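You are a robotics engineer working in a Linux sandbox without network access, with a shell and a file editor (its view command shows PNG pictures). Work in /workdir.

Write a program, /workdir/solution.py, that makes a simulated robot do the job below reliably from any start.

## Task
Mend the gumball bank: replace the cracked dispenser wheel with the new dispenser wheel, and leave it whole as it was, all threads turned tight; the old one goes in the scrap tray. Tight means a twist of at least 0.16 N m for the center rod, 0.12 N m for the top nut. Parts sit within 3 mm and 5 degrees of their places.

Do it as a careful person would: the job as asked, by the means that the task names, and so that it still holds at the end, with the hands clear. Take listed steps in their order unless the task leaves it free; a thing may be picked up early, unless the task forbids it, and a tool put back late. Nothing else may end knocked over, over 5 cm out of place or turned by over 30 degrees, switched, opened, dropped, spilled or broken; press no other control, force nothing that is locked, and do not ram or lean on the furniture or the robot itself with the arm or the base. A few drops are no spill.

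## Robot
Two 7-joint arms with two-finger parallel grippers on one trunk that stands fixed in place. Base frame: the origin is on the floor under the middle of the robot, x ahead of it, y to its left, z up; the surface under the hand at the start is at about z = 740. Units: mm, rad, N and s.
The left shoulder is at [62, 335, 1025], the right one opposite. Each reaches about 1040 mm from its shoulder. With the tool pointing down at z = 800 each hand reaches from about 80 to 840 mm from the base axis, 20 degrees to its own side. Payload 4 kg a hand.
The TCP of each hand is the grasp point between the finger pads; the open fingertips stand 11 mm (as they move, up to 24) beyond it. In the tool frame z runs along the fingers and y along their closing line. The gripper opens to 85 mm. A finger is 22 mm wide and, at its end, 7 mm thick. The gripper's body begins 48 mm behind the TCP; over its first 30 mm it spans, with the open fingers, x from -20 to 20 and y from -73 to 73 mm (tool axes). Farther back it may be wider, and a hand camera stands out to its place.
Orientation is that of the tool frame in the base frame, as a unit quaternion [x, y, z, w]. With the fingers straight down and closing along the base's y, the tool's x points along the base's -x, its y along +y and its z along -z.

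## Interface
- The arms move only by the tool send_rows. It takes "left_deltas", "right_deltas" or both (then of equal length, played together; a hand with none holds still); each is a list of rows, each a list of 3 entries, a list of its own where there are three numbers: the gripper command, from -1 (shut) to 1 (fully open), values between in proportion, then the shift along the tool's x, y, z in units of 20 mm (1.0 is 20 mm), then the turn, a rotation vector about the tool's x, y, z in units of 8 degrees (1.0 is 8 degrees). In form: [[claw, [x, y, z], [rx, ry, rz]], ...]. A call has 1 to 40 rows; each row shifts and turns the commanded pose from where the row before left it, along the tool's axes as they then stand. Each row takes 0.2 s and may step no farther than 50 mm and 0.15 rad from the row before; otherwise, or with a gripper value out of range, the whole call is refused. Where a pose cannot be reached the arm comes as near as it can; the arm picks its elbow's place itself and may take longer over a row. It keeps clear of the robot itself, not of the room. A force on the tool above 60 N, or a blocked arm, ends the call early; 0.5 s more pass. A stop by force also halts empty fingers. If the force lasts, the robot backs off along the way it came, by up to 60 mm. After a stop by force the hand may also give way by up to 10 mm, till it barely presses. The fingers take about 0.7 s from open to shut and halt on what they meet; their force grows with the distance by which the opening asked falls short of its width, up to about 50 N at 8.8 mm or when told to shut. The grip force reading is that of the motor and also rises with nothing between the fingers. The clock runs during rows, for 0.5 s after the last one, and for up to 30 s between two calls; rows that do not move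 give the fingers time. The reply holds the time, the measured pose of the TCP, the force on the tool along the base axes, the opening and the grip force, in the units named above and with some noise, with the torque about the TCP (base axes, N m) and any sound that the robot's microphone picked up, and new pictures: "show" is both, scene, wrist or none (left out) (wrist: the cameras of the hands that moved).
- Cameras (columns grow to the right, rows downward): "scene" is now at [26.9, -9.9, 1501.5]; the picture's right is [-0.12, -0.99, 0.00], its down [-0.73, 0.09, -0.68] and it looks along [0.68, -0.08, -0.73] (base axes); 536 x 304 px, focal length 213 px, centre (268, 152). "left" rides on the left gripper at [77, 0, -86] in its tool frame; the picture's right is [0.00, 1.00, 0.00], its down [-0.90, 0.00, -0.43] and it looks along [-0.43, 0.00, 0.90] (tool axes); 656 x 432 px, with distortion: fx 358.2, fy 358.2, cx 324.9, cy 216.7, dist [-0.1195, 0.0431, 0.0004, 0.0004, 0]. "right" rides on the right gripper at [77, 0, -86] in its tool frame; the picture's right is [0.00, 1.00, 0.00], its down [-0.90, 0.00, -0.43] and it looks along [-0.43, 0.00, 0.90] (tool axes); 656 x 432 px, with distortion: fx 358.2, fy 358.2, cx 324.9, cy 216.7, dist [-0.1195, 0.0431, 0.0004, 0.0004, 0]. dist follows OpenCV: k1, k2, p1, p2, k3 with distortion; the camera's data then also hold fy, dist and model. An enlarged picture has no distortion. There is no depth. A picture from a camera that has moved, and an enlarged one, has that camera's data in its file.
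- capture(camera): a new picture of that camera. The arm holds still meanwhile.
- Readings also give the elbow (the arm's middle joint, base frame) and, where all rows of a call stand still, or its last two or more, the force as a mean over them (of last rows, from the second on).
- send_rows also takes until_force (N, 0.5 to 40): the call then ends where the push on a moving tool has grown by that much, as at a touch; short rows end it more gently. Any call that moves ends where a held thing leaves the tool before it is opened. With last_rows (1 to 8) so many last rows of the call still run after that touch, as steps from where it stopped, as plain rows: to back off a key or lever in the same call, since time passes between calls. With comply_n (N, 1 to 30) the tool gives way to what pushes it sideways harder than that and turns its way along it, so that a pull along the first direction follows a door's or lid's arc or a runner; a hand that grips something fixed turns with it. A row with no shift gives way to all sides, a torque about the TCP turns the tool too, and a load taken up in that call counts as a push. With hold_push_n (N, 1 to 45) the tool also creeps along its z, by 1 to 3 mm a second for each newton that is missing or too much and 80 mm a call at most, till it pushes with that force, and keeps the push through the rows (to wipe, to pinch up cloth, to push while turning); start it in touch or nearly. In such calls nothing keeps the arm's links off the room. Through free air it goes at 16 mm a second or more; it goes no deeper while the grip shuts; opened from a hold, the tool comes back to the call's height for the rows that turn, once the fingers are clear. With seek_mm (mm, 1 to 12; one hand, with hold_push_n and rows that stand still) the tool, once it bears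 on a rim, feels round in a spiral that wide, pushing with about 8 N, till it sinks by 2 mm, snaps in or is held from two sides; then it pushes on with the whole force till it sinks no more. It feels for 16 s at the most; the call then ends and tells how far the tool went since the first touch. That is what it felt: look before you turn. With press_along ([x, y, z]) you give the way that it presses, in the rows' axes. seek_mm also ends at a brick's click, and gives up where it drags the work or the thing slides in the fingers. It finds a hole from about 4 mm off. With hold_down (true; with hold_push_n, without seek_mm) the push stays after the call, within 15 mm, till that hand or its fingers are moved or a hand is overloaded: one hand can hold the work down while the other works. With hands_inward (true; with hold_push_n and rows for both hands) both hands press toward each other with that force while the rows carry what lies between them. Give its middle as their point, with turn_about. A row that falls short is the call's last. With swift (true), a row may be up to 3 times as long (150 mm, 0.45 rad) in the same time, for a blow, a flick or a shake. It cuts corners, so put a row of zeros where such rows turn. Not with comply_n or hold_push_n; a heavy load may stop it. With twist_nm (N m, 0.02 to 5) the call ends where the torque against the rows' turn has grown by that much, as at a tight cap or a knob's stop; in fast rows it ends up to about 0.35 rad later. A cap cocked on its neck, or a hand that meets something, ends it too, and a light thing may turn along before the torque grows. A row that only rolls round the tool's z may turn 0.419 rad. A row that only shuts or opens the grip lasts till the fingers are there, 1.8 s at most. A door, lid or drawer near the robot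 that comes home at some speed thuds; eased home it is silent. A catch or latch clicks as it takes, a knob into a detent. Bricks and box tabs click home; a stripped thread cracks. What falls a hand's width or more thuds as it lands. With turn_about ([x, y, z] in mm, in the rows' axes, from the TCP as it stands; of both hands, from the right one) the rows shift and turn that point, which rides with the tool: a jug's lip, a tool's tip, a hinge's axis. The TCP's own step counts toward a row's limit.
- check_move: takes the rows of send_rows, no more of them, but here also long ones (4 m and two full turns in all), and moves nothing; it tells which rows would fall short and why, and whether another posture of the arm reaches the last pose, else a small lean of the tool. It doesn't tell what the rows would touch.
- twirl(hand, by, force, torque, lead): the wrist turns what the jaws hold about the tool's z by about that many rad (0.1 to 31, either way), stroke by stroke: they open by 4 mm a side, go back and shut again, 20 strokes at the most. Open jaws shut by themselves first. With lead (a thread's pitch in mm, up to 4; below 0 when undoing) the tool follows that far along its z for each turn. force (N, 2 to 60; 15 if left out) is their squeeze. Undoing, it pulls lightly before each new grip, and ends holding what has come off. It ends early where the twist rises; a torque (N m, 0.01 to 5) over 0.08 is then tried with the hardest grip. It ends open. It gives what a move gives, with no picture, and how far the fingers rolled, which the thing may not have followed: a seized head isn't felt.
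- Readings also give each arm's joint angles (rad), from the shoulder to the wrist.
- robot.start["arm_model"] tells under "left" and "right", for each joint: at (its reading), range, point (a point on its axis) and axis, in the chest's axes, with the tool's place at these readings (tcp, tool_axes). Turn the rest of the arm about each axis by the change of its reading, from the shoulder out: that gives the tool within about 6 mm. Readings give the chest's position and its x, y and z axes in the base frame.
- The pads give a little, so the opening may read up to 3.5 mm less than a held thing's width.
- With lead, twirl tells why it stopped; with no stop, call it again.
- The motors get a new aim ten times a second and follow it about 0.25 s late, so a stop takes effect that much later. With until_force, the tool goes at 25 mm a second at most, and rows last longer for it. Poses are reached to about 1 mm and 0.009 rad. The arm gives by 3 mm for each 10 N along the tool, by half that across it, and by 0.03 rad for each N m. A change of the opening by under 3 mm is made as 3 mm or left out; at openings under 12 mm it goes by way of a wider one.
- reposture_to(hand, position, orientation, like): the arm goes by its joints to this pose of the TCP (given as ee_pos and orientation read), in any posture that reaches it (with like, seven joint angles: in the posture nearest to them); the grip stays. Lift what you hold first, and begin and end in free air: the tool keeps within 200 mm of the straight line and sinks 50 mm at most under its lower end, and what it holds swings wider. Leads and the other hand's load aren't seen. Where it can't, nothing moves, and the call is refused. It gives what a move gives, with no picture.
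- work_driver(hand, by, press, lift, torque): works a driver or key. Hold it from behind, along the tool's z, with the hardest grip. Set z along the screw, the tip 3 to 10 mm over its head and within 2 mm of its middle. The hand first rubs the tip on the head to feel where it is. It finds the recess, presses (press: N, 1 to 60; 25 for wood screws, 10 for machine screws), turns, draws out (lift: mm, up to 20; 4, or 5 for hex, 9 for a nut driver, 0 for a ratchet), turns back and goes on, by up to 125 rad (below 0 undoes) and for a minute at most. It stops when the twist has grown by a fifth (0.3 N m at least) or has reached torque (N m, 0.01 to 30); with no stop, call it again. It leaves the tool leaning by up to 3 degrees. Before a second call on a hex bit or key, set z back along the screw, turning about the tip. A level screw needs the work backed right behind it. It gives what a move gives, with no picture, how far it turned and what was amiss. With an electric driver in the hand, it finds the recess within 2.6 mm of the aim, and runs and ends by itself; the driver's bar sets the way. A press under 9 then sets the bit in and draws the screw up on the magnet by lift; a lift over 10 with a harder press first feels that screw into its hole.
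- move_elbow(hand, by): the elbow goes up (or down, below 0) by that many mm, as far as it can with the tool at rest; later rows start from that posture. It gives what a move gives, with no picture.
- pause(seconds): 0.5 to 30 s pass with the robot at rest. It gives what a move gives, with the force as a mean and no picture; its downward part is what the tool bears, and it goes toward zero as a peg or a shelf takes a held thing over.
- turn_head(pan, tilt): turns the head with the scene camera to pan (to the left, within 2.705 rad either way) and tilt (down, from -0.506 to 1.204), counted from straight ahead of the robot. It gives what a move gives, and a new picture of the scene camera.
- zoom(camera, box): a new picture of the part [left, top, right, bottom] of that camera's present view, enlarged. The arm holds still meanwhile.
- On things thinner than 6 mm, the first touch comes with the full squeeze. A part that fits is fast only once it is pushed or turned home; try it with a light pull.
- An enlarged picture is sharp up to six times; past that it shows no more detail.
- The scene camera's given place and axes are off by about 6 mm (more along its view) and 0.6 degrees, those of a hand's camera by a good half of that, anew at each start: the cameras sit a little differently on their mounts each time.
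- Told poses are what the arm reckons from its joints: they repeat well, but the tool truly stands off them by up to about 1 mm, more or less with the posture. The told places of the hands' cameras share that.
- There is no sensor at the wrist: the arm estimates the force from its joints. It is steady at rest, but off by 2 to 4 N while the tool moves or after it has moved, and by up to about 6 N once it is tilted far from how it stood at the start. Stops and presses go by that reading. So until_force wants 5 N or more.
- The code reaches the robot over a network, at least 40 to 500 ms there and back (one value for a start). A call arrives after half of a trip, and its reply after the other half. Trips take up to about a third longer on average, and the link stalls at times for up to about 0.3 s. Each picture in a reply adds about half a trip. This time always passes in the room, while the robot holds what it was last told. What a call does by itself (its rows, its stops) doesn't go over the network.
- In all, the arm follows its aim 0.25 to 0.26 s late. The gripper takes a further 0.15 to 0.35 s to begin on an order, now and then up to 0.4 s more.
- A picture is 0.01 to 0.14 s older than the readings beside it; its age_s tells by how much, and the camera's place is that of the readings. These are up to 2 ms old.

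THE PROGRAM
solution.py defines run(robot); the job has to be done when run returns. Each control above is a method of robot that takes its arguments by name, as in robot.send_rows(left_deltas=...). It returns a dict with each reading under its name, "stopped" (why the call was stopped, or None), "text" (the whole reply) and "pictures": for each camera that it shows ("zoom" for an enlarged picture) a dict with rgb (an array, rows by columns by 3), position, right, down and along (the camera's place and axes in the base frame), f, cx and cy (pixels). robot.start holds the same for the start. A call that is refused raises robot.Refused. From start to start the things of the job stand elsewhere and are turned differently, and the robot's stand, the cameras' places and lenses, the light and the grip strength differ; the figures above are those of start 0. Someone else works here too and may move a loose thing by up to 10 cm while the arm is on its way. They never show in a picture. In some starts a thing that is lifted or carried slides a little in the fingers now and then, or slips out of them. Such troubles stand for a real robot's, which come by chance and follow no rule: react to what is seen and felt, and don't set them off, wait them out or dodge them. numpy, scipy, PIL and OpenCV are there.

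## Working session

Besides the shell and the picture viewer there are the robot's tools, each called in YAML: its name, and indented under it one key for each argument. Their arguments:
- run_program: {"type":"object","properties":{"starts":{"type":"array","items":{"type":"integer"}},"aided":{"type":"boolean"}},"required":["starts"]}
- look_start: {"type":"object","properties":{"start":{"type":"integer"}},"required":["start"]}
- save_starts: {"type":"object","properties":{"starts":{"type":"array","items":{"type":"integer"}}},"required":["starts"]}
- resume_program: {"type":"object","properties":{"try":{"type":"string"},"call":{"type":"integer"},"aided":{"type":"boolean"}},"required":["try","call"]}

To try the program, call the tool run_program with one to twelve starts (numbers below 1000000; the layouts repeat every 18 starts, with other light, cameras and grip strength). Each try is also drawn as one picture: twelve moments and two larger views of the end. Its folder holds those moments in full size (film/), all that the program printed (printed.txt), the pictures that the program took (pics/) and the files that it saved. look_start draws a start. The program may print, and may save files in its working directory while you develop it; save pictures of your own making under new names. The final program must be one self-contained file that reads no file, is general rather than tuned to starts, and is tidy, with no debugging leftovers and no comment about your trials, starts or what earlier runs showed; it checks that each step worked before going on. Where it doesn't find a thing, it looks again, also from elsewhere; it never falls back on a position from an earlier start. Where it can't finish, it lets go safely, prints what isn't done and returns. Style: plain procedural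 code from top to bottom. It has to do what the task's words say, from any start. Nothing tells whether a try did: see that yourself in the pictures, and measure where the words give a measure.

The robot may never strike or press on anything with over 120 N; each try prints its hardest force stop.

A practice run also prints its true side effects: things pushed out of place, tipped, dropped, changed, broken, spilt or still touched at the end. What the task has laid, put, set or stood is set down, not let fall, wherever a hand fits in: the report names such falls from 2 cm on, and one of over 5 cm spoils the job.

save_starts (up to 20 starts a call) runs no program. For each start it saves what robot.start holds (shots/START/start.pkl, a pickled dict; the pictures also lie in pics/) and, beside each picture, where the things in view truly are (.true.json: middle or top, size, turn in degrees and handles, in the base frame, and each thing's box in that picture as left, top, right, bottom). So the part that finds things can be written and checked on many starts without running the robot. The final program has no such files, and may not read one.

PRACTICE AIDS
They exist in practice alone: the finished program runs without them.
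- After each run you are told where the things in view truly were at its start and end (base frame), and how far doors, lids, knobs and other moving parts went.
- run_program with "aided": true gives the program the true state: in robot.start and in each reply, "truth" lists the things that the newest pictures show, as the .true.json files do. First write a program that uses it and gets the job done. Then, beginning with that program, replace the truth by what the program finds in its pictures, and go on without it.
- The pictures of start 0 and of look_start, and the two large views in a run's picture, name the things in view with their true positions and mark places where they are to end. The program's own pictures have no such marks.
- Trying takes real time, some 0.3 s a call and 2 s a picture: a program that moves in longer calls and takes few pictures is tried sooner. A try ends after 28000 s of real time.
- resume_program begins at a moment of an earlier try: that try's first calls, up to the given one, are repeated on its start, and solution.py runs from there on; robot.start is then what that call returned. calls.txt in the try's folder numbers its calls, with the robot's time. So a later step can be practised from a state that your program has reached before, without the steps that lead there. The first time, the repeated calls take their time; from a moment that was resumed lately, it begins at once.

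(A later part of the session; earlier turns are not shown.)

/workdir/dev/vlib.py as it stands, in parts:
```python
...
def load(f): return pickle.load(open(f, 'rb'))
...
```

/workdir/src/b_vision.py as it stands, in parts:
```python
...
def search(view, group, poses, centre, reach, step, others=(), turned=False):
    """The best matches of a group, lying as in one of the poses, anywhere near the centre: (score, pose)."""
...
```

```bash
cd /workdir && grep -n "scrap_old_wheel" runs/014_start6/log.txt | head -2; awk '/> scrap_old_wheel/{f=1} f' runs/014_start6/log.txt | grep -v "refine wheel" | cut -c1-190 | head -50
```

```text
168: 201  460.3 > scrap_old_wheel right
208: 234  519.4   ! scrap_old_wheel Trouble the cracked wheel could not be set down in the tray
 201  460.3 > scrap_old_wheel right
 202  468.7   > calibrate left ((wheel 0)) <350.8,230.4,740.5 y-60.8 t0.0,-0.0>
 204  472.1   > pick_up left old
 207  475.4     fit old False T[351.0, 230.0, 750.0] y-91.0 t0 z740.0
 207  475.4     > search_table left old
 209  478.2       candidates . wheel (0.17 0.17 -0.09) [350.78, 230.37] 170 -> (<350.8,232.9,740.5 y60.0 t0.0,0.0> <375.8,230.4,740.5 y0.0 t0.0,0.0> <365.8,255.4,740.5 y0.0 t0.0,0.0> <325.8,
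 210  478.2       fit old True T[351.0, 230.0, 750.0] y-91.0 t0 z740.0
 212  482.3     fit old True T[351.0, 230.0, 750.0] y-91.0 t0 z740.0
 214  485.5     feel False <352.9,233.0,769.2 y60.1 t-0.0,-0.0v>  [0.2, 1.3, 6.2]
 215  487.9     close_on left old <352.5,233.2,734.1 y59.2 t0.0,0.0> -> None
 216  489.0   > find_tray left
 218  492.4     candidates . tray (-0.13 0.57 -0.63) [574.27, 250.4, 740.0] 60 -> (<569.3,235.4,740.5 y70.0 t0.0,0.0>)
 218  492.4     refine tray <568.5,237.1,740.5 y69.1 t0.0,0.0> q=0.53 from <569.3,235.4,740.5 y70.0 t0.0,0.0> pic 47
 218  492.4     refine tray <570.9,237.4,740.5 y163.9 t0.0,0.0> q=0.36 from <569.3,235.4,740.5 y160.0 t0.0,0.0> pic 47
 220  495.2   fit old True T[569.0, 234.0, 798.0] y-61.0 t0 z787.0
 220  495.2   load old True <-0.7,0.8,38.0 y-1.5 t-0.1,-0.2> T[569.0, 234.0, 798.0] y-61.0 t0 z787.0
 222  499.6   feel False <569.1,235.9,776.2 y89.7 t-0.4,-0.1v> foot 738.2 [-1.3, -0.2, 0.0]
 222  499.6   > find_tray left
 224  501.9     candidates . tray (-0.13 0.57 -0.63) [568.54, 237.13, 740.5] 60 -> (<561.0,212.1,740.5 y70.0 t0.0,0.0> <576.0,252.1,740.5 y60.0 t0.0,0.0>)
 224  501.9     refine tray <560.1,214.6,740.5 y68.7 t0.0,0.0> q=0.45 from <561.0,212.1,740.5 y70.0 t0.0,0.0> pic 49
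 224  501.9     refine tray <563.4,215.1,740.5 y156.5 t0.0,0.0> q=0.26 from <561.0,212.1,740.5 y160.0 t0.0,0.0> pic 49
 224  501.9     refine tray <575.2,252.8,740.5 y62.0 t0.0,0.0> q=0.63 from <576.0,252.1,740.5 y60.0 t0.0,0.0> pic 49
 224  501.9     refine tray <573.6,253.6,740.5 y150.6 t0.0,0.0> q=0.37 from <576.0,252.1,740.5 y150.0 t0.0,0.0> pic 49
 226  504.8   fit old True T[577.0, 248.0, 801.0] y-61.0 t0 z790.0
 226  504.8   load old True <-0.6,0.5,38.0 y-1.8 t-0.1,-0.1> T[577.0, 248.0, 801.0] y-61.0 t0 z790.0
 228  509.4   feel False <575.9,252.2,776.1 y90.1 t0.2,0.2v> foot 738.1 [-0.3, 0.4, -1.1]
 228  509.4   > find_tray left
 230  511.7     candidates . tray (-0.13 0.57 -0.63) [575.24, 252.82, 740.5] 60 -> (<565.2,227.8,740.5 y70.0 t0.0,0.0> <575.2,252.8,740.5 y70.0 t0.0,0.0>)
 230  511.7     refine tray <565.3,228.7,740.5 y68.8 t0.0,0.0> q=0.52 from <565.2,227.8,740.5 y70.0 t0.0,0.0> pic 51
 230  511.7     refine tray <567.7,232.7,740.5 y162.2 t0.0,0.0> q=0.30 from <565.2,227.8,740.5 y160.0 t0.0,0.0> pic 51
 232  514.7   fit old True T[566.0, 225.0, 801.0] y-62.0 t0 z790.0
 232  514.7   load old True <-0.8,0.5,37.8 y-1.8 t-0.2,-0.2> T[566.0, 225.0, 801.0] y-62.0 t0 z790.0
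 234  519.4   feel False <565.9,227.4,775.8 y90.1 t0.1,0.2v> foot 738.0 [0.9, -0.2, -0.2]
 234  519.4   ! scrap_old_wheel Trouble the cracked wheel could not be set down in the tray
 234  519.4 > recover left
 234  519.4   > park left
 234  519.4     free_spot left old True () -> [350.0, 230.0]
 236  522.9     fit old True T[349.0, 225.0, 772.0] y-92.0 t0 z762.0
 236  522.9     load old True <-0.1,0.1,38.1 y-1.9 t-0.1,-0.2> T[349.0, 225.0, 772.0] y-92.0 t0 z762.0
 238  526.0     feel False <350.2,229.8,772.0 y60.0 t-0.2,0.1v> foot 733.9 [-0.8, 0.6, 0.9]
 239  526.9     free_spot left old True ([350.0, 230.0]) -> [330.0, 40.0]
 241  529.9     fit old True T[331.0, 36.0, 772.0] y-62.0 t0 z762.0
 241  529.9     load old True <-0.2,0.5,37.6 y-2.0 t-0.1,-0.1> T[331.0, 36.0, 772.0] y-62.0 t0 z762.0
 243  532.9     feel False <330.5,39.8,772.0 y90.2 t-0.1,0.1v> foot 734.4 [0.3, 0.6, 1.4]
 244  533.8     free_spot left old True ([350.0, 230.0] [330.0, 40.0]) -> [320.0, -90.0]
 246  536.4     fit old True T[319.0, -94.0, 772.0] y-92.0 t0 z761.0
 246  536.4     load old True <-0.1,0.3,38.0 y-2.1 t-0.1,-0.1> T[319.0, -94.0, 772.0] y-92.0 t0 z761.0
 248  539.4     feel False <320.1,-90.1,772.3 y59.7 t-0.2,0.0v> foot 734.3 [-1.2, 1.8, -0.6]
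 249  540.4     ! park Trouble no free place was found for the cracked wheel
 249  540.4   ! recover Trouble no free place was found for the cracked wheel
```

```bash
cd /workdir && awk '/> fit_in right lid/{f=1} f' runs/014_start11/log.txt | cut -c1-230 | head -70
```

```text
 354  887.1 > fit_in right lid
 354  887.1   > pick_up right lid
 357  892.4     refine lid <474.4,-229.0,738.8 y-0.0 t0.2,0.2> q=0.96 from <474.6,-229.4,738.9 y0.0 t0.2,0.2> pic 84
 357  892.4     fit lid True T[475.0, -228.0, 750.0] y-41.0 t180 z740.0
 359  896.1     feel False <475.3,-229.6,766.6 y-89.8 t-0.2,0.1v>  [-0.2, 0.1, 1.1]
 360  898.4     close_on right lid <474.4,-229.0,738.9 y-0.0 t0.0,-0.0> -> None
 361  899.7   > put_on right
 362  899.7     refine lid <475.3,-229.0,753.4 y-0.2 t-0.5,-0.0> q=0.90 from <474.9,-229.6,752.5 y-0.2 t0.3,-0.0> pic 85
 362  899.7     fit lid True T[475.0, -228.0, 765.0] y-41.0 t179 z754.0
 362  899.7     load lid True <0.2,0.4,26.8 y89.8 t0.1,-0.6> T[475.0, -228.0, 765.0] y-41.0 t179 z754.0
 364  904.0     refine lid <624.6,-150.3,980.5 y-0.3 t-0.2,-0.0> q=0.90 from <625.0,-150.5,980.0 y-0.3 t-0.0,-0.0> pic 86
 364  904.0     fit lid True T[625.0, -150.0, 992.0] y-41.0 t180 z981.0
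 364  904.0     load lid True <0.4,-0.0,26.3 y89.8 t0.1,-0.8> T[625.0, -150.0, 992.0] y-41.0 t180 z981.0
 366  909.4     feel True <625.3,-150.7,969.9 y-90.2 t0.7,0.1v> foot 943.6 [-0.8, 0.0, 0.5]
 367  909.4     CALL send_rows {'hold_push_n': 8, 'seek_mm': 4} [624.8, -152.3, 969.3] [2.8, 2.7, 8.2] [-0.1, 0.06, -0.03] 51.2 right joints allow a turn about the tool's z of: [4.712, -2.269]|the right tool went since the first t
 370  930.5     refine lid <624.7,-150.4,981.8 y-0.2 t0.6,0.3> q=0.89 from <624.5,-151.4,980.5 y-0.2 t0.2,0.0> pic 87
 370  930.5     fit lid True T[625.0, -150.0, 993.0] y-44.0 t180 z983.0
 370  930.5     load lid True <1.3,0.2,25.0 y89.8 t-0.2,-0.3> T[625.0, -150.0, 993.0] y-44.0 t180 z983.0
 372  935.9     feel True <624.3,-151.0,969.4 y-90.1 t0.2,-0.3v> foot 944.4 [-1.0, -0.9, 2.4]
 373  935.9     CALL send_rows {'hold_push_n': 8, 'seek_mm': 4} [623.7, -150.1, 969.1] [2.0, -5.3, 6.9] [0.09, -0.08, 0.0] 51.2 right joints allow a turn about the tool's z of: [4.712, -2.269]|the right tool went since the first t
 375  956.8   < put_on False
 375  956.8   ! fit_in Trouble the domed lid does not go onto its seat
 375  956.8 > recover right
 375  956.8   > park right
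 375  956.8     free_spot right lid False () -> [560.0, -340.0]
 376  956.8     CALL send_rows {} [560.1, -340.5, 779.5] [-0.2, -1.0, 0.3] [0.14, -0.03, 0.05] 41.6 right joints allow a turn about the tool's z of: [5.934, -1.745]|stopped in row 13 (right hand): the held thing left the tool; the
 376  960.0     ! park Trouble the domed lid slipped out of the fingers
 376  960.0   ! recover Trouble the domed lid slipped out of the fingers
 376  960.0 Traceback (most recent call last):
  File "solution.py", line 1320, in run
    if not next_step(hand):
           ~~~~~~~~~^^^^^^
  File "solution.py", line 1268, in next_step
    fit_in(hand, order[len(state.stack)])
    ~~~~~~^^^^^^^^^^^^^^^^^^^^^^^^^^^^^^^
  File "solution.py", line 1358, in g
    try: r = f(*a, **k)
             ~^^^^^^^^^
  File "solution.py", line 1197, in fit_in
    raise Trouble(f'the {PARTS[name].label} does not go onto its seat')
<run_path>.Trouble: the domed lid does not go onto its seat

During handling of the above exception, another exception occurred:

Traceback (most recent call last):
  File "solution.py", line 1395, in run
    try: _run(_Robot(robot))
         ~~~~^^^^^^^^^^^^^^^
  File "solution.py", line 1329, in run
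    recover(side)
    ~~~~~~~^^^^^^
  File "solution.py", line 1358, in g
    try: r = f(*a, **k)
             ~^^^^^^^^^
  File "solution.py", line 1284, in recover
    park(hand, both_hands=arm.load.name == 'old')
    ~~~~^^^^^^^^^^^^^^^^^^^^^^^^^^^^^^^^^^^^^^^^^
  File "solution.py", line 1358, in g
    try: r = f(*a, **k)
             ~^^^^^^^^^
  File "solution.py", line 1038, in park
    travel(hand, raised(target, 16))
    ~~~~~~^^^^^^^^^^^^^^^^^^^^^^^^^^
  File "solution.py", line 616, in travel
    move(hand, *poses, step=36 if arm.load else 48)
    ~~~~^^^^^^^^^^^^^^^^^^^^^^^^^^^^^^^^^^^^^^^^^^^
  File "solution.py", line 542, in move
    send(hand, rows_through(hand, poses, step) + [row(hand)])
    ~~~~^^^^^^^^^^^^^^^^^^^^^^^^^^^^^^^^^^^^^^^^^^^^^^^^^^^^^
  File "solution.py", line 535, in send
```

```bash
cd /workdir && for s in 3 5 8 11; do echo "== $s"; grep -n -m1 -B5 -A14 "left the tool" runs/014_start$s/log.txt | sed -E 's/(right|left) joints allow a turn[^|]*\|//' | grep -v "refine " | cut -c1-330; done
```

```text
== 3
355- 388  883.7     close_on right nut <480.0,-320.0,739.5 y-142.0 t0.0,-0.0> -> None
356- 389  884.9   > put_on right
358- 390  884.9     fit nut True T[480.0, -320.0, 763.0] y30.0 t0 z754.0
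359- 390  884.9     load nut True <0.6,1.1,26.2 y-82.3 t-1.2,0.4> T[480.0, -320.0, 763.0] y30.0 t0 z754.0
360: 391  884.9     CALL send_rows {} [524.2, -243.8, 959.7] [-0.1, 0.4, 0.7] [0.02, 0.12, -0.12] 17.9 heard: thud|stopped in row 8 (right hand): the held thing left the tool; the commanded pose is now the measured one
361- 391  887.3     ! put_on Trouble the top nut slipped out of the fingers
362- 391  887.3   ! fit_in Trouble the top nut slipped out of the fingers
363- 391  887.3 > recover right
364- 391  887.3   > search_table right nut
365- 393  889.9     candidates . nut (-0.35 0.31 -0.65) [524.06, -242.59] 170 -> (<509.1,-260.1,739.5 y0.0 t0.0,0.0>)
367- 394  889.9     fit nut True T[510.0, -262.0, 748.0] y-25.0 t0 z740.0
368- 394  889.9 > fit_in right nut
369- 394  889.9   > pick_up right nut
371- 397  898.0     fit nut True T[510.0, -262.0, 748.0] y-25.0 t0 z740.0
372- 399  901.8     feel False <510.4,-261.6,766.1 y90.0 t0.1,0.2v>  [0.9, 1.6, 0.9]
373- 400  903.8     close_on right nut <510.2,-261.5,739.2 y0.0 t0.0,0.0> -> None
374- 401  905.0   > put_on right
== 5
180- 219  552.7     fit old True T[460.0, 149.0, 750.0] y-90.0 t0 z740.0
181- 221  557.3     feel False <459.4,148.7,772.9 y120.0 t0.1,0.2v>  [-1.0, 1.3, 0.9]
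182- 222  559.0     close_on left old <459.4,148.7,739.6 y-59.5 t0.0,-0.0> -> None
183- 223  560.6   > find_tray left
184: 224  560.6     CALL send_rows {} [541.7, 156.9, 851.3] [0.6, 1.0, 0.4] [0.15, -0.15, 0.0] 17.3 stopped in row 5 (left hand): the held thing left the tool; the commanded pose is now the measured one
185- 224  562.5     ! find_tray Trouble the cracked wheel slipped out of the fingers
186- 224  562.5   ! scrap_old_wheel Trouble the cracked wheel slipped out of the fingers
187- 224  562.5 > recover left
188- 224  562.5   > search_table left old
189- 226  565.1     candidates . wheel (0.17 0.17 -0.09) [541.75, 156.85] 170 -> (<511.7,151.9,739.6 y60.0 t0.0,0.0> <531.7,131.9,739.6 y90.0 t0.0,0.0> <506.7,126.9,739.6 y90.0 t0.0,0.0>)
191- 227  565.1     fit old True T[513.0, 153.0, 750.0] y-85.0 t0 z740.0
192- 227  565.1 > scrap_old_wheel right
193- 228  569.3   > pick_up left old
195- 231  575.0     fit old True T[513.0, 153.0, 750.0] y-85.0 t0 z740.0
196- 233  579.6     feel False <512.3,152.0,773.0 y180.0 t0.1,0.0v>  [0.5, 0.7, -1.9]
197- 234  581.3     close_on left old <512.6,152.1,739.9 y64.8 t0.0,0.0> -> None
198- 235  582.9   > find_tray left
== 8
331- 368  864.0     close_on right lid <440.2,-120.0,739.6 y0.5 t0.0,0.0> -> None
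332- 369  865.2   > put_on right
334- 370  865.2     fit lid True T[441.0, -119.0, 764.0] y-85.0 t0 z754.0
335- 370  865.2     load lid True <1.2,0.5,27.7 y90.3 t0.4,0.1> T[441.0, -119.0, 764.0] y-85.0 t0 z754.0
336: 371  865.2     CALL send_rows {} [501.6, -97.6, 933.7] [-1.0, 0.2, 1.0] [-0.08, -0.2, -0.1] 44.0 heard: thud|stopped in row 7 (right hand): the held thing left the tool; the commanded pose is now the measured one
337- 371  867.4     ! put_on Trouble the domed lid slipped out of the fingers
338- 371  867.4   ! fit_in Trouble the domed lid slipped out of the fingers
339- 371  867.4 > recover right
340- 371  867.4   > search_table right lid
341- 373  869.0     candidates . lid (-0.17 -0.47 0.32) [502.12, -96.47] 170 -> (<519.6,-96.5,739.6 y0.0 t0.0,0.0>)
343- 374  869.0     fit lid True T[520.0, -96.0, 750.0] y-84.0 t0 z740.0
344- 374  869.0 > fit_in right lid
345- 374  869.0   > pick_up right lid
347- 377  875.1     fit lid True T[520.0, -96.0, 750.0] y-84.0 t0 z740.0
348- 379  878.5     feel False <520.9,-96.4,767.3 y0.3 t0.1,0.0v>  [-0.6, 0.3, 1.9]
349- 380  880.4     close_on right lid <520.6,-96.4,739.8 y0.0 t0.0,0.0> -> None
350- 381  881.7   > put_on right
== 11
51-  74  203.0     fit lid True T[625.0, -150.0, 949.0] y-90.0 t0 z939.0
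52-  75  206.6     feel False <625.2,-150.1,965.9 y-90.0 t0.2,0.1v>  [0.6, -0.1, 0.6]
53-  76  208.7     close_on right lid <624.6,-150.5,939.0 y0.0 t0.0,-0.0> -> None
54-  77  210.9   > park right
55-  77  210.9     free_spot right lid False () -> [430.0, -200.0]
56:  78  210.9     CALL send_rows {} [514.0, -178.8, 960.2] [0.2, -0.5, 1.0] [0.01, -0.04, -0.04] 42.4 heard: thud|stopped in row 7 (right hand): the held thing left the tool; the commanded pose is now the measured one
57-  78  212.8     ! park Trouble the domed lid slipped out of the fingers
58-  78  212.8   ! take_off Trouble the domed lid slipped out of the fingers
59-  78  212.8 > recover right
60-  78  212.8   > search_table right lid
61-  80  214.1     candidates . lid (-0.17 -0.47 0.32) [513.54, -179.23] 170 -> (<473.5,-226.7,740.0 y0.0 t0.0,0.0> <593.5,-346.7,740.0 y0.0 t0.0,0.0>)
63-  81  214.1     fit lid True T[475.0, -228.0, 750.0] y-41.0 t180 z740.0
64-  81  214.1 > take_off right collar
65-  81  214.1   > lift_off right collar
67-  84  219.3     fit collar True T[626.0, -150.0, 937.0] y-90.0 t0 z929.0
69-  85  219.3     fit collar True T[626.0, -150.0, 937.0] y-90.0 t0 z929.0
70-  86  223.2     feel False <625.9,-150.5,953.8 y-90.2 t0.0,0.2v>  [0.2, 1.0, 1.1]
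```

```bash
cd /workdir && for s in 2 5 7; do echo "== $s"; awk '/> fit_in right globe/{f=1} /> fit_in right collar/{f=0} f' runs/014_start$s/log.txt | sed -E 's/(right|left) joints allow a turn[^|]*\|//' | grep -E "load|feel|CALL|put_on" | cut -c1-260 | head -24; done
```

```text
== 2
 330  778.2     feel False <440.0,69.6,851.8 y-89.6 t-0.0,-0.0v>  [0.6, -0.2, 1.7]
 332  781.2   > put_on right
 333  781.2     load globe True <0.4,-0.4,110.6 y89.8 t-0.0,0.2> T[440.0, 69.0, 805.0] y-90.0 t0 z754.0
 335  785.0     load globe True <0.2,-0.7,110.4 y89.8 t-0.2,0.1> T[622.0, -4.0, 1030.0] y-90.0 t5 z973.0
 338  796.2     feel True <624.5,0.3,944.9 y-89.7 t0.0,-0.2v> foot 834.5 [0.5, -0.4, 1.1]
 339  796.2     CALL send_rows {'hold_push_n': 8, 'seek_mm': 4} [625.0, -1.4, 945.3] [-0.2, 1.8, 9.3] [-0.08, 0.22, -0.01] 48.6 the right tool went since the first touch: [0.3, -1.7, 0.4]
 342  819.1     load globe True <1.3,-0.7,110.1 y89.8 t0.5,0.4> T[622.0, -3.0, 1031.0] y-90.0 t5 z973.0
 345  830.3     feel True <624.1,-0.5,944.7 y-89.8 t-0.5,0.6v> foot 834.6 [-0.8, -0.2, 3.3]
 346  830.3     CALL send_rows {'hold_push_n': 8, 'seek_mm': 4} [624.4, -2.3, 944.9] [-0.3, 1.8, 7.8] [0.0, 0.29, 0.09] 48.6 the right tool went since the first touch: [0.2, -1.6, 0.3]
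 348  853.0   < put_on False
 350  856.6     load globe True <3.1,-0.9,109.8 y89.8 t1.5,0.6> T[441.0, 71.0, 806.0] y-90.0 t1 z754.0
 352  859.8     feel True <440.5,70.4,851.2 y-90.0 t-0.6,1.4v> foot 741.4 [0.8, -1.0, 2.2]
 359  866.9     feel False <440.5,70.2,851.0 y-90.0 t-0.1,0.1v>  [-0.8, 0.0, 2.1]
 361  870.1   > put_on right
 362  870.1     load globe True <-2.2,1.8,110.3 y89.8 t-1.1,-0.9> T[440.0, 70.0, 805.0] y-90.0 t0 z754.0
 364  873.9     load globe True <-1.4,0.6,110.5 y89.8 t-0.7,-0.4> T[621.0, -2.0, 1031.0] y-89.0 t5 z973.0
 367  885.2     feel True <623.8,1.7,944.3 y-90.2 t-0.2,-0.5v> foot 833.8 [0.1, -2.4, 2.2]
 367  885.2   < put_on True
== 5
 340  893.9     feel False <400.4,-1.3,850.4 y-89.6 t-0.0,0.2v>  [1.3, -0.6, 1.1]
 342  897.1   > put_on right
 343  897.1     load globe True <0.9,-1.0,109.7 y89.6 t-0.0,0.3> T[400.0, -2.0, 805.0] y-90.0 t0 z754.0
 345  901.9     load globe True <0.7,-0.7,109.7 y89.6 t-0.1,0.2> T[576.0, -101.0, 1031.0] y-90.0 t0 z979.0
 348  914.7     feel True <575.6,-100.4,943.7 y-89.6 t-0.0,0.2v> foot 834.0 [1.2, -1.1, 0.4]
 349  914.7     CALL send_rows {'hold_push_n': 8, 'seek_mm': 4} [577.1, -98.2, 944.1] [-5.6, -3.0, 5.8] [0.09, 0.32, 0.17] 48.8 the right tool went since the first touch: [1.7, 2.0, 0.3]
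 352  938.5     load globe True <0.6,-0.8,109.3 y89.6 t-0.4,0.3> T[576.0, -102.0, 1031.0] y-90.0 t0 z980.0
 355  951.3     feel True <575.4,-100.3,943.6 y-90.2 t-0.4,-0.4v> foot 834.3 [-0.1, -1.5, 0.3]
 356  951.3     CALL send_rows {'hold_push_n': 8, 'seek_mm': 4} [576.5, -97.6, 944.0] [-0.2, -1.3, 5.8] [0.34, 0.54, -0.12] 48.8 the right tool went since the first touch: [0.7, 2.2, 0.6]
 358  975.1   < put_on False
 360  978.9     load globe True <-2.8,-1.4,108.8 y89.6 t-2.2,0.5> T[400.0, -3.0, 806.0] y-90.0 t2 z753.0
 362  983.3     feel True <399.8,-0.6,850.2 y-90.4 t-0.3,-2.1v> foot 741.4 [0.0, -0.2, 0.7]
 369  993.4     feel False <399.4,0.5,850.7 y-89.8 t0.2,-0.1v>  [1.5, -1.1, 1.9]
 371  997.2   > put_on right
 372  997.2     load globe True <-0.2,-0.3,109.7 y89.0 t-0.3,-0.0> T[399.0, -1.0, 805.0] y-90.0 t0 z754.0
 374 1002.0     load globe True <-0.8,0.0,109.8 y89.0 t-0.4,-0.1> T[576.0, -101.0, 1030.0] y-90.0 t0 z979.0
 377 1014.8     feel True <575.7,-98.7,944.0 y-89.8 t0.2,-0.2v> foot 834.2 [0.5, 0.6, -0.5]
 378 1014.8     CALL send_rows {'hold_push_n': 8, 'seek_mm': 4} [575.9, -97.4, 944.3] [-1.4, -0.6, 8.9] [-0.11, 0.42, -0.02] 48.8 the right tool went since the first touch: [0.0, 1.3, 0.3]
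 381 1038.6     load globe True <-2.9,-0.6,109.9 y89.0 t-1.8,0.1> T[576.0, -102.0, 1031.0] y-90.0 t1 z979.0
 384 1051.4     feel True <575.5,-100.1,944.0 y-89.8 t-0.2,-1.7v> foot 834.1 [1.1, -0.6, 1.1]
 385 1051.4     CALL send_rows {'hold_push_n': 8, 'seek_mm': 4} [578.5, -96.8, 945.2] [-9.6, -5.4, 9.6] [-0.44, 1.17, 0.18] 48.8 the right tool went since the first touch: [3.0, 3.3, 1.2]
 387 1075.3   < put_on False
 389 1079.0     load globe True <-2.9,-1.0,109.1 y89.0 t-2.0,0.4> T[399.0, -2.0, 806.0] y-90.0 t0 z755.0
 391 1083.3     feel True <399.9,-0.8,850.7 y-89.8 t-0.3,-1.9v> foot 741.6 [-0.1, -0.7, 1.7]
== 7
 328  860.5     feel False <390.7,19.9,850.1 y-90.1 t-0.1,0.1v>  [-0.6, -0.1, -0.2]
 330  864.1   > put_on right
 331  864.1     load globe True <0.5,-0.3,109.3 y90.1 t0.1,0.3> T[389.0, 20.0, 805.0] y-90.0 t0 z754.0
 333  868.6     load globe True <0.5,0.0,109.3 y90.1 t0.2,0.2> T[575.0, -51.0, 1030.0] y-90.0 t0 z979.0
 336  881.2     feel True <575.4,-51.9,943.3 y-90.2 t-0.2,0.2v> foot 834.0 [-0.6, -0.2, -1.3]
 337  881.2     CALL send_rows {'hold_push_n': 8, 'seek_mm': 4} [575.7, -52.8, 943.6] [-0.8, 3.3, 5.4] [0.27, 0.19, 0.07] 48.8 the right tool went since the first touch: [0.2, -1.3, 0.3]
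 340  904.8     load globe True <-0.4,-0.8,109.7 y90.1 t0.1,0.5> T[575.0, -50.0, 1031.0] y-90.0 t1 z979.0
 343  917.4     feel True <576.1,-51.1,943.4 y-90.2 t-0.4,0.2v> foot 833.7 [-1.6, 0.3, -2.1]
 344  917.4     CALL send_rows {'hold_push_n': 8, 'seek_mm': 4} [574.8, -47.2, 944.0] [-0.4, -1.1, 7.4] [-0.01, -0.01, 0.02] 48.8 the right tool went since the first touch: [-1.7, 3.3, 0.9]
 346  941.0   < put_on False
 348  944.8     load globe True <-2.0,0.3,109.0 y90.1 t-1.3,0.2> T[388.0, 19.0, 808.0] y-90.0 t2 z755.0
 350  949.1     feel True <389.1,18.9,849.9 y-90.1 t-0.2,-1.3v> foot 740.9 [0.1, -1.1, -0.5]
 357  958.5     feel False <389.6,18.6,850.8 y-90.0 t-0.2,0.3v>  [-1.5, -0.8, -0.4]
 359  962.3   > put_on right
 360  962.3     load globe True <1.5,-0.2,109.8 y90.0 t0.4,0.1> T[388.0, 19.0, 804.0] y-90.0 t0 z753.0
 362  966.9     load globe True <1.8,-0.2,110.4 y90.0 t0.5,0.2> T[575.0, -51.0, 1030.0] y-90.0 t0 z979.0
 365  979.3     feel True <575.4,-52.6,944.2 y-89.9 t-0.2,0.3v> foot 833.7 [-2.5, 0.2, -1.0]
 366  979.3     CALL send_rows {'hold_push_n': 8, 'seek_mm': 4} [576.1, -53.7, 944.7] [-3.0, 1.1, 5.5] [0.15, 0.05, 0.04] 48.8 the right tool went since the first touch: [0.1, -1.4, 0.4]
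 369 1002.9     load globe True <0.9,-0.0,110.7 y90.0 t0.4,0.3> T[575.0, -50.0, 1031.0] y-90.0 t1 z979.0
 372 1015.4     feel True <575.8,-51.5,944.5 y-89.8 t-0.4,0.2v> foot 833.8 [-1.2, 0.7, -0.8]
 373 1015.4     CALL send_rows {'hold_push_n': 8, 'seek_mm': 4} [575.3, -51.4, 943.6] [-1.9, -3.1, 6.3] [0.34, -0.04, 0.1] 48.8 the right tool went since the first touch: [-0.1, -0.3, -0.6]
 373 1033.0   < put_on True
```

```bash
cd /workdir && cat > dev/stats.py <<'EOF'
import re, sys, glob, numpy as np, collections
run = sys.argv[1]
feel = collections.defaultdict(list); load = collections.defaultdict(list); q = collections.defaultdict(list); top = collections.defaultdict(list)
for f in sorted(glob.glob(f'runs/{run}_start*/log.txt')):
    s = f.split('start')[1].split('/')[0]; L = open(f).read().split('\n')
    m = re.search(r'table ([\d.]+)', L[-2]); table = float(m.group(1)) if m else 740
    ctx = part = None
    for l in L:
        m = re.search(r'> (take_off|fit_in|tighten) \w+ (\w+)', l)
        if m: part = m.group(2)
        m = re.search(r'> (park|put_on|scrap_old_wheel|tighten|pick_up|lift_off|find_bank)', l)
        if m: ctx = m.group(1)
        m = re.search(r'feel (\w+) .*foot ([\d.]+)', l)
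        if m: feel[ctx, part].append(float(m.group(2)) - table if m.group(1) == 'True' else -99)
        m = re.search(r'load (\w+) (\w+) <([-\d.]+),([-\d.]+),([-\d.]+) y[-\d.]+ t([-\d.]+),([-\d.]+)', l)
        if m:
            v = list(map(float, m.groups()[2:])); load[m.group(1)].append(v)
            if m.group(2) != 'True' or max(abs(v[0]), abs(v[1])) > 3.2 or max(abs(v[3]), abs(v[4])) > 3: print('start', s, l[:150].strip())
        m = re.search(r'refine (\w+) .* q=([\d.]+)', l)
        if m: q[m.group(1)].append(float(m.group(2)))
        m = re.search(r'< touch_top (\S+)', l)
        if m: top[ctx, part].append(float(m.group(1)))
        if re.search(r'> search_|fit \w+ False|start_thread False', l): print('start', s, l[:150].strip())
for k, v in feel.items(): print(k, len(v), np.round(np.percentile(v, [0, 25, 50, 75, 100]), 1))
for k, v in top.items(): print('top', k, np.round(v, 1))
for k, v in load.items(): print('load', k, np.round(np.min(v, 0), 1), np.round(np.max(v, 0), 1))
for k, v in q.items(): print('q', k, len(v), np.round(np.percentile(v, [0, 2, 10, 50]), 2))
EOF
python3 dev/stats.py 014 | cut -c1-170
```

```text
start 1 268  564.4     fit star False T[383.0, -341.0, 746.0] y-44.0 t0 z740.0
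start 1 268  564.4     > search_table right star
start 11 78  212.8   > search_table right lid
start 3 391  887.3   > search_table right nut
start 5 224  562.5   > search_table left old
start 6 207  475.4     fit old False T[351.0, 230.0, 750.0] y-91.0 t0 z740.0
start 6 207  475.4     > search_table left old
start 7 211  526.9     fit old False T[485.0, 114.0, 750.0] y-90.0 t0 z740.0
start 7 211  526.9     > search_table left old
start 7 226  554.7   load old True <0.9,3.5,32.9 y-119.9 t-0.3,-0.1> T[712.0, 172.0, 794.0] y-180.0 t0 z784.0
start 8 371  867.4   > search_table right lid
('park', 'nut') 12 [-0.2 -0.   0.1  0.3  0.5]
('park', 'lid') 11 [-0.1  0.3  0.5  0.7  0.8]
('park', 'collar') 12 [-0.4  0.1  0.3  0.5  0.7]
('park', 'globe') 16 [1.1 1.3 1.5 1.8 2.3]
('park', 'rod') 12 [-0.4 -0.2  0.   0.2  0.5]
('park', 'star') 12 [-0.1  0.   0.1  0.2  0.7]
('park', 'cone') 12 [-0.3  0.3  0.5  0.6  0.7]
('park', 'old') 15 [-99.    0.1   0.3   0.5   0.8]
('pick_up', 'old') 14 [-99.    3.7   4.    4.2   6.4]
('put_on', 'new') 11 [-99.   81.7  82.3  82.5  82.7]
('put_on', 'cone') 11 [102.3 102.4 102.5 102.6 102.8]
('put_on', 'star') 11 [-99.    8.9 116.9 117.1 127.5]
('put_on', 'rod') 11 [-99.   18.1 135.7 136.1 136.1]
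('put_on', 'globe') 22 [93.9 94.2 94.4 94.6 94.7]
('put_on', 'collar') 11 [-99.  189.  189.4 189.5 189.7]
('put_on', 'lid') 12 [-99.  199.2 199.3 199.4 204.4]
('put_on', 'nut') 10 [-99.  -18.1 224.8 225.2 225.5]
top ('find_bank', None) [-0.7 -0.6 -0.4  0.  -0.1 -0.5 -0.4 -0.4  0.5 -0.4 -0.4 -0.8]
top ('tighten', 'rod') [0.6 0.5 0.5 0.5 0.4 0.4 0.5 0.6 0.6 0.6 0.6]
top ('tighten', 'nut') [-0.1 -0.1 -0.   0.1  0.  -0.1  0.1 -0.  -0.   0. ]
load nut [-1.7 -0.8 25.8 -2.2 -0.4] [ 0.8  1.1 29.1 -0.6  1.1]
load lid [-1.5 -1.3 25.  -0.5 -1.1] [ 1.3  1.1 28.2  0.7  0.9]
load collar [-1.1 -1.1 18.8 -0.9 -0.8] [ 1.3  1.  26.8  0.1  0.8]
load globe [ -2.9  -1.7 108.8  -2.2  -0.9] [  3.1   1.8 115.2   1.5   0.7]
load rod [-1.6 -1.4 60.  -0.5 -0.8] [ 1.8  1.2 68.1  0.6  0.7]
load star [-1.6 -1.1 27.8 -1.3 -0.6] [ 1.3  1.1 30.2 -0.   0.7]
load cone [-1.  -1.1 28.7 -0.4 -0.7] [ 1.4  1.1 35.   0.6  0.6]
load old [-1.4 -1.  31.8 -0.5 -1.4] [ 1.7  3.5 38.1  0.5  0.5]
load new [-1.4 -1.2 32.7 -0.4 -0.1] [ 0.6  0.9 34.6  0.5  0.3]
q nut 185 [0.85 0.85 0.87 0.96]
q lid 104 [0.89 0.9  0.96 0.98]
q collar 103 [0.89 0.9  0.93 0.97]
q globe 130 [0.76 0.79 0.81 0.89]
q rod 103 [0.8  0.82 0.84 0.88]
q stand 69 [0.64 0.65 0.71 0.78]
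q star 82 [0.08 0.74 0.8  0.86]
q cone 80 [0.74 0.83 0.88 0.92]
q wheel 204 [0.06 0.8  0.86 0.91]
q tray 52 [0.26 0.3  0.44 0.6 ]
```

```bash
cd /workdir && for s in 0 1 2 3 4 5 7 8 9 10; do echo "== $s"; grep -E "CALL twirl" runs/014_start$s/log.txt | sed -E "s/(right|left) joints allow a turn[^|]*\|//; s/\{[^}]*\}//" | cut -c1-250; done
```

```text
== 0
 316  674.4   CALL twirl  [625.1, -100.4, 930.7] [-2.0, -1.3, -0.9] [0.35, -0.33, -0.12] 38.4 fingers rolled: 9.477|strokes: 6|stopped: the twist at the wrist rose to the torque asked for
 408  929.0   CALL twirl  [625.3, -100.6, 984.4] [-1.7, 1.0, -0.1] [-0.01, -0.22, -0.17] 39.2 fingers rolled: 10.804|strokes: 6|stopped: the twist at the wrist rose to the torque asked for
== 1
 319  687.9   CALL twirl  [574.5, -1.0, 929.3] [0.4, -3.4, -1.2] [0.41, -0.03, 0.09] 38.4 fingers rolled: 9.756|strokes: 6|stopped: the twist at the wrist rose to the torque asked for
 411  944.8   CALL twirl  [574.5, -0.2, 985.5] [-1.0, -4.2, -0.7] [0.77, -0.07, 0.08] 39.2 fingers rolled: 10.489|strokes: 6|stopped: the twist at the wrist rose to the torque asked for
== 2
 316  701.3   CALL twirl  [624.3, -0.6, 930.2] [0.4, -1.0, 1.0] [0.23, -0.09, -0.08] 38.5 fingers rolled: 9.564|strokes: 6|stopped: the twist at the wrist rose to the torque asked for
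 436 1034.2   CALL twirl  [624.9, -0.3, 985.6] [0.8, -0.9, 2.2] [0.3, 0.13, -0.12] 38.8 fingers rolled: 10.978|strokes: 6|stopped: the twist at the wrist rose to the torque asked for
== 3
 316  672.9   CALL twirl  [574.6, -149.9, 931.0] [0.4, 0.5, -0.1] [-0.25, 0.09, 0.0] 38.4 fingers rolled: 9.791|strokes: 6|stopped: the twist at the wrist rose to the torque asked for
 428  992.0   CALL twirl  [575.4, -150.2, 985.5] [0.7, 1.9, 0.0] [-0.19, 0.29, -0.04] 37.6 fingers rolled: 10.891|strokes: 6|stopped: the twist at the wrist rose to the torque asked for
== 4
 314  711.1   CALL twirl  [624.9, 1.2, 930.3] [-0.7, 0.4, -2.3] [0.08, 0.02, -0.05] 38.4 fingers rolled: 9.582|strokes: 6|stopped: the twist at the wrist rose to the torque asked for
 406  979.0   CALL twirl  [625.4, 1.4, 984.2] [0.2, -1.2, -1.9] [0.0, 0.18, -0.07] 39.2 fingers rolled: 10.804|strokes: 6|stopped: the twist at the wrist rose to the torque asked for
== 5
 326  811.1   CALL twirl  [574.6, -100.3, 930.4] [0.5, -1.8, -0.2] [0.02, 0.18, -0.02] 38.4 fingers rolled: 9.617|strokes: 6|stopped: the twist at the wrist rose to the torque asked for
 476 1298.3   CALL twirl  [574.8, -100.1, 985.2] [1.7, -0.6, 0.8] [0.06, 0.35, 0.04] 39.1 fingers rolled: 10.385|strokes: 6|stopped: the twist at the wrist rose to the torque asked for
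== 7
 314  778.1   CALL twirl  [575.2, -51.5, 930.3] [0.2, -1.9, -1.3] [0.36, -0.01, -0.04] 38.4 fingers rolled: 9.652|strokes: 6|stopped: the twist at the wrist rose to the torque asked for
 442 1196.5   CALL twirl  [575.7, -51.5, 984.8] [-0.7, -0.5, -1.3] [0.16, 0.03, 0.06] 39.1 fingers rolled: 10.804|strokes: 6|stopped: the twist at the wrist rose to the torque asked for
== 8
 319  710.2   CALL twirl  [624.9, -50.3, 931.1] [-0.3, -0.7, 0.6] [0.08, -0.12, -0.13] 38.4 fingers rolled: 9.739|strokes: 6|stopped: the twist at the wrist rose to the torque asked for
 423  990.1   CALL twirl  [624.9, -49.9, 984.9] [0.0, -0.1, 0.9] [0.01, -0.17, -0.1] 38.7 fingers rolled: 10.804|strokes: 6|stopped: the twist at the wrist rose to the torque asked for
== 9
 314  741.3   CALL twirl  [624.7, -100.1, 929.5] [-1.0, 1.6, 0.2] [-0.3, -0.09, 0.21] 38.4 fingers rolled: 9.477|strokes: 6|stopped: the twist at the wrist rose to the torque asked for
 413 1050.1   CALL twirl  [624.5, -100.1, 984.7] [-1.1, 0.8, 0.8] [-0.08, -0.11, 0.12] 38.9 fingers rolled: 10.804|strokes: 6|stopped: the twist at the wrist rose to the torque asked for
== 10
 314  800.1   CALL twirl  [575.1, 49.6, 930.0] [0.4, -0.8, 2.0] [0.04, 0.11, -0.13] 38.5 fingers rolled: 9.582|strokes: 6|stopped: the twist at the wrist rose to the torque asked for
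 406 1090.3   CALL twirl  [575.5, 49.5, 985.3] [0.9, -1.7, 0.7] [0.17, 0.19, -0.07] 38.9 fingers rolled: 10.472|strokes: 6|stopped: the twist at the wrist rose to the torque asked for
```

```bash
cd /workdir && grep -E "feel False .*foot" runs/014_start*/log.txt | cut -c1-150 | grep -v start6; grep -h -o "heard: [a-z, ]*" runs/014_start*/log.txt | sort | uniq -c; grep -B3 -A6 "foot 86[5-9]" runs/014_start*/log.txt | grep -v refine | sed -E "s/(right|left) joints allow a turn[^|]*\|//" | cut -c1-260 | head -20; grep -A4 "> calibrate left" runs/014_start{6,7,3}/log.txt | cut -c1-170; grep -h END runs/014_start*/log.txt | cut -c12-200
```

```text
runs/014_start0/log.txt: 295  603.8     feel False <625.5,-100.5,936.5 y2.7 t-0.2,0.1v> foot 874.9 [-2.9, -1.5, 5.3]
runs/014_start1/log.txt: 246  531.6     feel False <575.0,-0.7,854.9 y-52.8 t-0.3,-0.0v> foot 820.9 [-3.0, -2.3, 5.7]
runs/014_start1/log.txt: 282  589.1     feel False <574.9,-0.3,885.7 y-45.5 t0.1,-0.3v> foot 856.0 [-1.0, -2.3, 6.1]
runs/014_start1/log.txt: 298  615.1     feel False <575.0,-0.0,937.8 y2.7 t-0.4,0.6v> foot 875.1 [-2.2, -1.6, 3.6]
runs/014_start1/log.txt: 390  869.5     feel False <574.7,-0.1,991.5 y2.7 t0.9,0.3v> foot 964.1 [-2.8, -2.2, 4.1]
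runs/014_start10/log.txt: 353  951.4     feel False <574.9,49.1,947.8 y-89.9 t-0.1,-0.4v> foot 929.0 [-0.2, -1.5, 7.3]
runs/014_start10/log.txt: 385 1007.4     feel False <576.0,49.5,992.0 y2.7 t1.3,0.0v> foot 964.6 [0.8, -1.4, 6.2]
runs/014_start2/log.txt: 279  597.3     feel False <625.1,0.1,886.2 y-133.3 t-0.5,-0.2v> foot 856.8 [0.2, -1.4, 6.9]
runs/014_start2/log.txt: 295  623.2     feel False <623.7,-0.7,938.7 y2.9 t-0.2,-0.0v> foot 875.9 [2.4, -1.1, 6.4]
runs/014_start4/log.txt: 277  607.5     feel False <624.9,1.6,886.2 y-134.1 t-0.5,0.2v> foot 856.3 [0.0, -3.1, 4.3]
runs/014_start4/log.txt: 369  875.8     feel False <624.2,0.2,966.2 y-89.9 t0.3,0.2v> foot 938.9 [0.7, -1.4, 2.6]
runs/014_start4/log.txt: 385  899.2     feel False <625.1,1.1,991.1 y2.9 t0.8,0.0v> foot 964.3 [1.7, -0.2, 2.0]
runs/014_start7/log.txt: 389 1063.0     feel False <575.6,-50.4,954.2 y-89.8 t0.2,-0.2v> foot 928.4 [-0.6, -1.3, 4.1]
runs/014_start9/log.txt: 246  581.0     feel False <625.4,-100.0,855.8 y-117.1 t-0.2,-0.1v> foot 821.2 [-0.8, 1.9, 5.4]
      3 heard: thud
runs/014_start7/log.txt- 274  654.1     fit star True T[576.0, -49.0, 900.0] y-2.0 t1 z893.0
runs/014_start7/log.txt- 274  654.1     load star True <-1.6,0.4,29.4 y133.5 t-0.5,0.2> T[576.0, -49.0, 900.0] y-2.0 t1 z893.0
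runs/014_start7/log.txt: 276  660.9     feel True <576.7,-50.6,896.5 y-134.4 t-0.3,-0.1v> foot 867.1 [-1.2, -0.7, -1.8]
runs/014_start7/log.txt- 277  660.9     CALL send_rows {'hold_push_n': 8, 'seek_mm': 4} [575.2, -51.8, 885.4] [0.2, -1.3, -1.1] [0.34, -0.05, 0.0] 23.9 the right tool went since the first touch: [-1.2, -1.2, 0.1]|stopped in row 3 (right hand): it sank and bear
runs/014_start7/log.txt- 277  670.0   < put_on True
runs/014_start7/log.txt- 280  674.0   fit star True T[575.0, -51.0, 863.0] y-89.0 t0 z857.0
runs/014_start7/log.txt- 281  674.0 > fit_in right rod
runs/014_start6/log.txt: 202  468.7   > calibrate left ((wheel 0)) <350.8,230.4,740.5 y-60.8 t0.0,-0.0>
runs/014_start6/log.txt- 204  472.1     refine wheel <350.5,231.1,738.8 y-60.8 t0.0,0.8> q=0.58 from <350.8,230.4,740.5 y-60.8 t0.0,-0.0> pic 42
runs/014_start6/log.txt- 204  472.1   > pick_up left old
runs/014_start6/log.txt- 207  475.4     refine wheel <350.5,230.4,740.5 y-60.6 t0.0,0.0> q=0.47 from <349.8,230.4,740.5 y-60.8 t0.0,0.0> pic 43
runs/014_start6/log.txt- 207  475.4     fit old False T[351.0, 230.0, 750.0] y-91.0 t0 z740.0
--
runs/014_start7/log.txt: 202  509.7   > calibrate left ((wheel 0)) <450.1,171.0,739.6 y-60.3 t0.0,-0.0>
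runs/014_start7/log.txt- 204  514.4     refine wheel <444.7,173.6,740.2 y-60.3 t0.1,-0.2> q=0.88 from <444.1,174.0,739.6 y-60.3 t0.0,-0.0> pic 42
runs/014_start7/log.txt- 206  517.0     refine wheel <444.8,173.5,739.9 y0.0 t0.0,-0.2> q=0.86 from <444.7,173.6,739.6 y0.0 t0.0,0.0> pic 43
runs/014_start7/log.txt- 208  520.7     refine wheel <454.4,163.8,741.3 y0.0 t0.1,-0.1> q=0.06 from <455.2,164.6,739.6 y0.0 t0.0,0.0> pic 44
runs/014_start7/log.txt- 208  520.7   > pick_up left old
--
runs/014_start3/log.txt: 202  445.3   > calibrate left ((wheel 0)) <510.7,100.3,739.5 y-60.3 t0.0,-0.0>
runs/014_start3/log.txt- 204  450.5     refine wheel <509.8,100.6,739.3 y-60.3 t0.3,0.1> q=0.88 from <509.2,100.3,739.5 y-60.3 t0.0,-0.0> pic 42
runs/014_start3/log.txt- 206  452.3     refine wheel <510.2,101.0,739.4 y0.0 t0.2,0.2> q=0.87 from <509.8,100.6,739.5 y0.0 t0.0,0.0> pic 43
runs/014_start3/log.txt- 208  455.4     refine wheel <509.7,100.0,739.5 y0.0 t0.3,-0.1> q=0.91 from <509.8,100.6,739.5 y0.0 t0.0,0.0> pic 44
runs/014_start3/log.txt- 210  458.4     refine wheel <510.1,100.8,739.5 y0.0 t0.2,0.2> q=0.89 from <509.8,100.6,739.5 y0.0 t0.0,0.0> pic 45
 END correction {'left': '[2.12, 2.66, -2.0, 2.36, -0.46, -3.37]', 'right': '[2.28, -0.8, -2.3, -5.29, -4.98, -4.25]'} table 739.3000000000001 bank [ 625.73260283 -101.02120858]
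 END correction {'left': '[-0.25, 0.76, 1.56, -3.05, 3.09, -3.32]', 'right': '[-1.38, 1.14, 4.08, -3.66, 0.1, 2.11]'} table 739.4000000000001 bank [ 5.73401162e+02 -1.99355114e-01]
 END correction {'left': '[-0.1, -0.2, 2.52, -2.12, -5.43, 0.54]', 'right': '[-2.35, -3.29, 1.86, -4.52, 4.29, -0.52]'} table 739.6 bank [576.04428848  49.51855674]
 END correction {'left': '[-2.03, -3.99, -2.84, -8.31, -1.94, -0.44]', 'right': '[-0.57, -1.8, 1.32, 3.39, 2.4, 9.04]'} table 740.0 bank [ 624.22712646 -150.33166252]
 END correction {'left': '[1.43, 3.9, 2.63, -2.4, 1.7, -4.9]', 'right': '[-0.46, -2.91, 5.05, 5.34, 1.86, 8.13]'} table 739.9000000000001 bank [6.24418686e+02 2.20216032e-01]
 END correction {'left': '[2.23, -0.93, 0.12, -6.01, -7.72, 3.86]', 'right': '[1.25, -0.25, -1.06, 5.39, 1.23, -1.15]'} table 739.5 bank [ 575.80086334 -149.54162139]
 END correction {'left': '[1.61, 0.1, -4.03, -1.25, -9.38, 7.04]', 'right': '[-2.79, -0.27, 2.07, 1.46, -3.56, 1.74]'} table 739.6 bank [625.412832     1.48874855]
 END correction {'left': '[-0.06, 0.72, 3.36, -4.1, -2.53, -0.72]', 'right': '[-2.32, -2.28, -6.89, -2.1, 4.61, 0.87]'} table 739.6 bank [575.06814807 -99.68655939]
 END correction {'left': '[0.0, 0.0, 0.0, 0.0, 0.0, 0.0]', 'right': '[2.9, -1.04, 3.36, 3.02, -1.36, 2.5]'} table 740.5 bank [6.24224631e+02 4.44851164e-01]
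 END correction {'left': '[0.0, 0.0, 0.0, 0.0, 0.0, 0.0]', 'right': '[-0.99, 5.54, -2.71, 1.83, 2.65, 0.12]'} table 739.6 bank [575.93993442 -51.17510076]
 END correction {'left': '[3.8, 2.21, 1.44, 1.83, 0.64, 5.15]', 'right': '[0.53, -1.62, -0.69, 2.35, 1.13, -0.79]'} table 739.6 bank [625.64316296 -50.21219254]
 END correction {'left': '[1.48, -0.83, 5.8, -1.55, -0.29, 6.21]', 'right': '[-0.72, 0.64, 2.35, 5.55, -0.55, 2.98]'} table 739.2 bank [625.21259245 -99.33894536]
```

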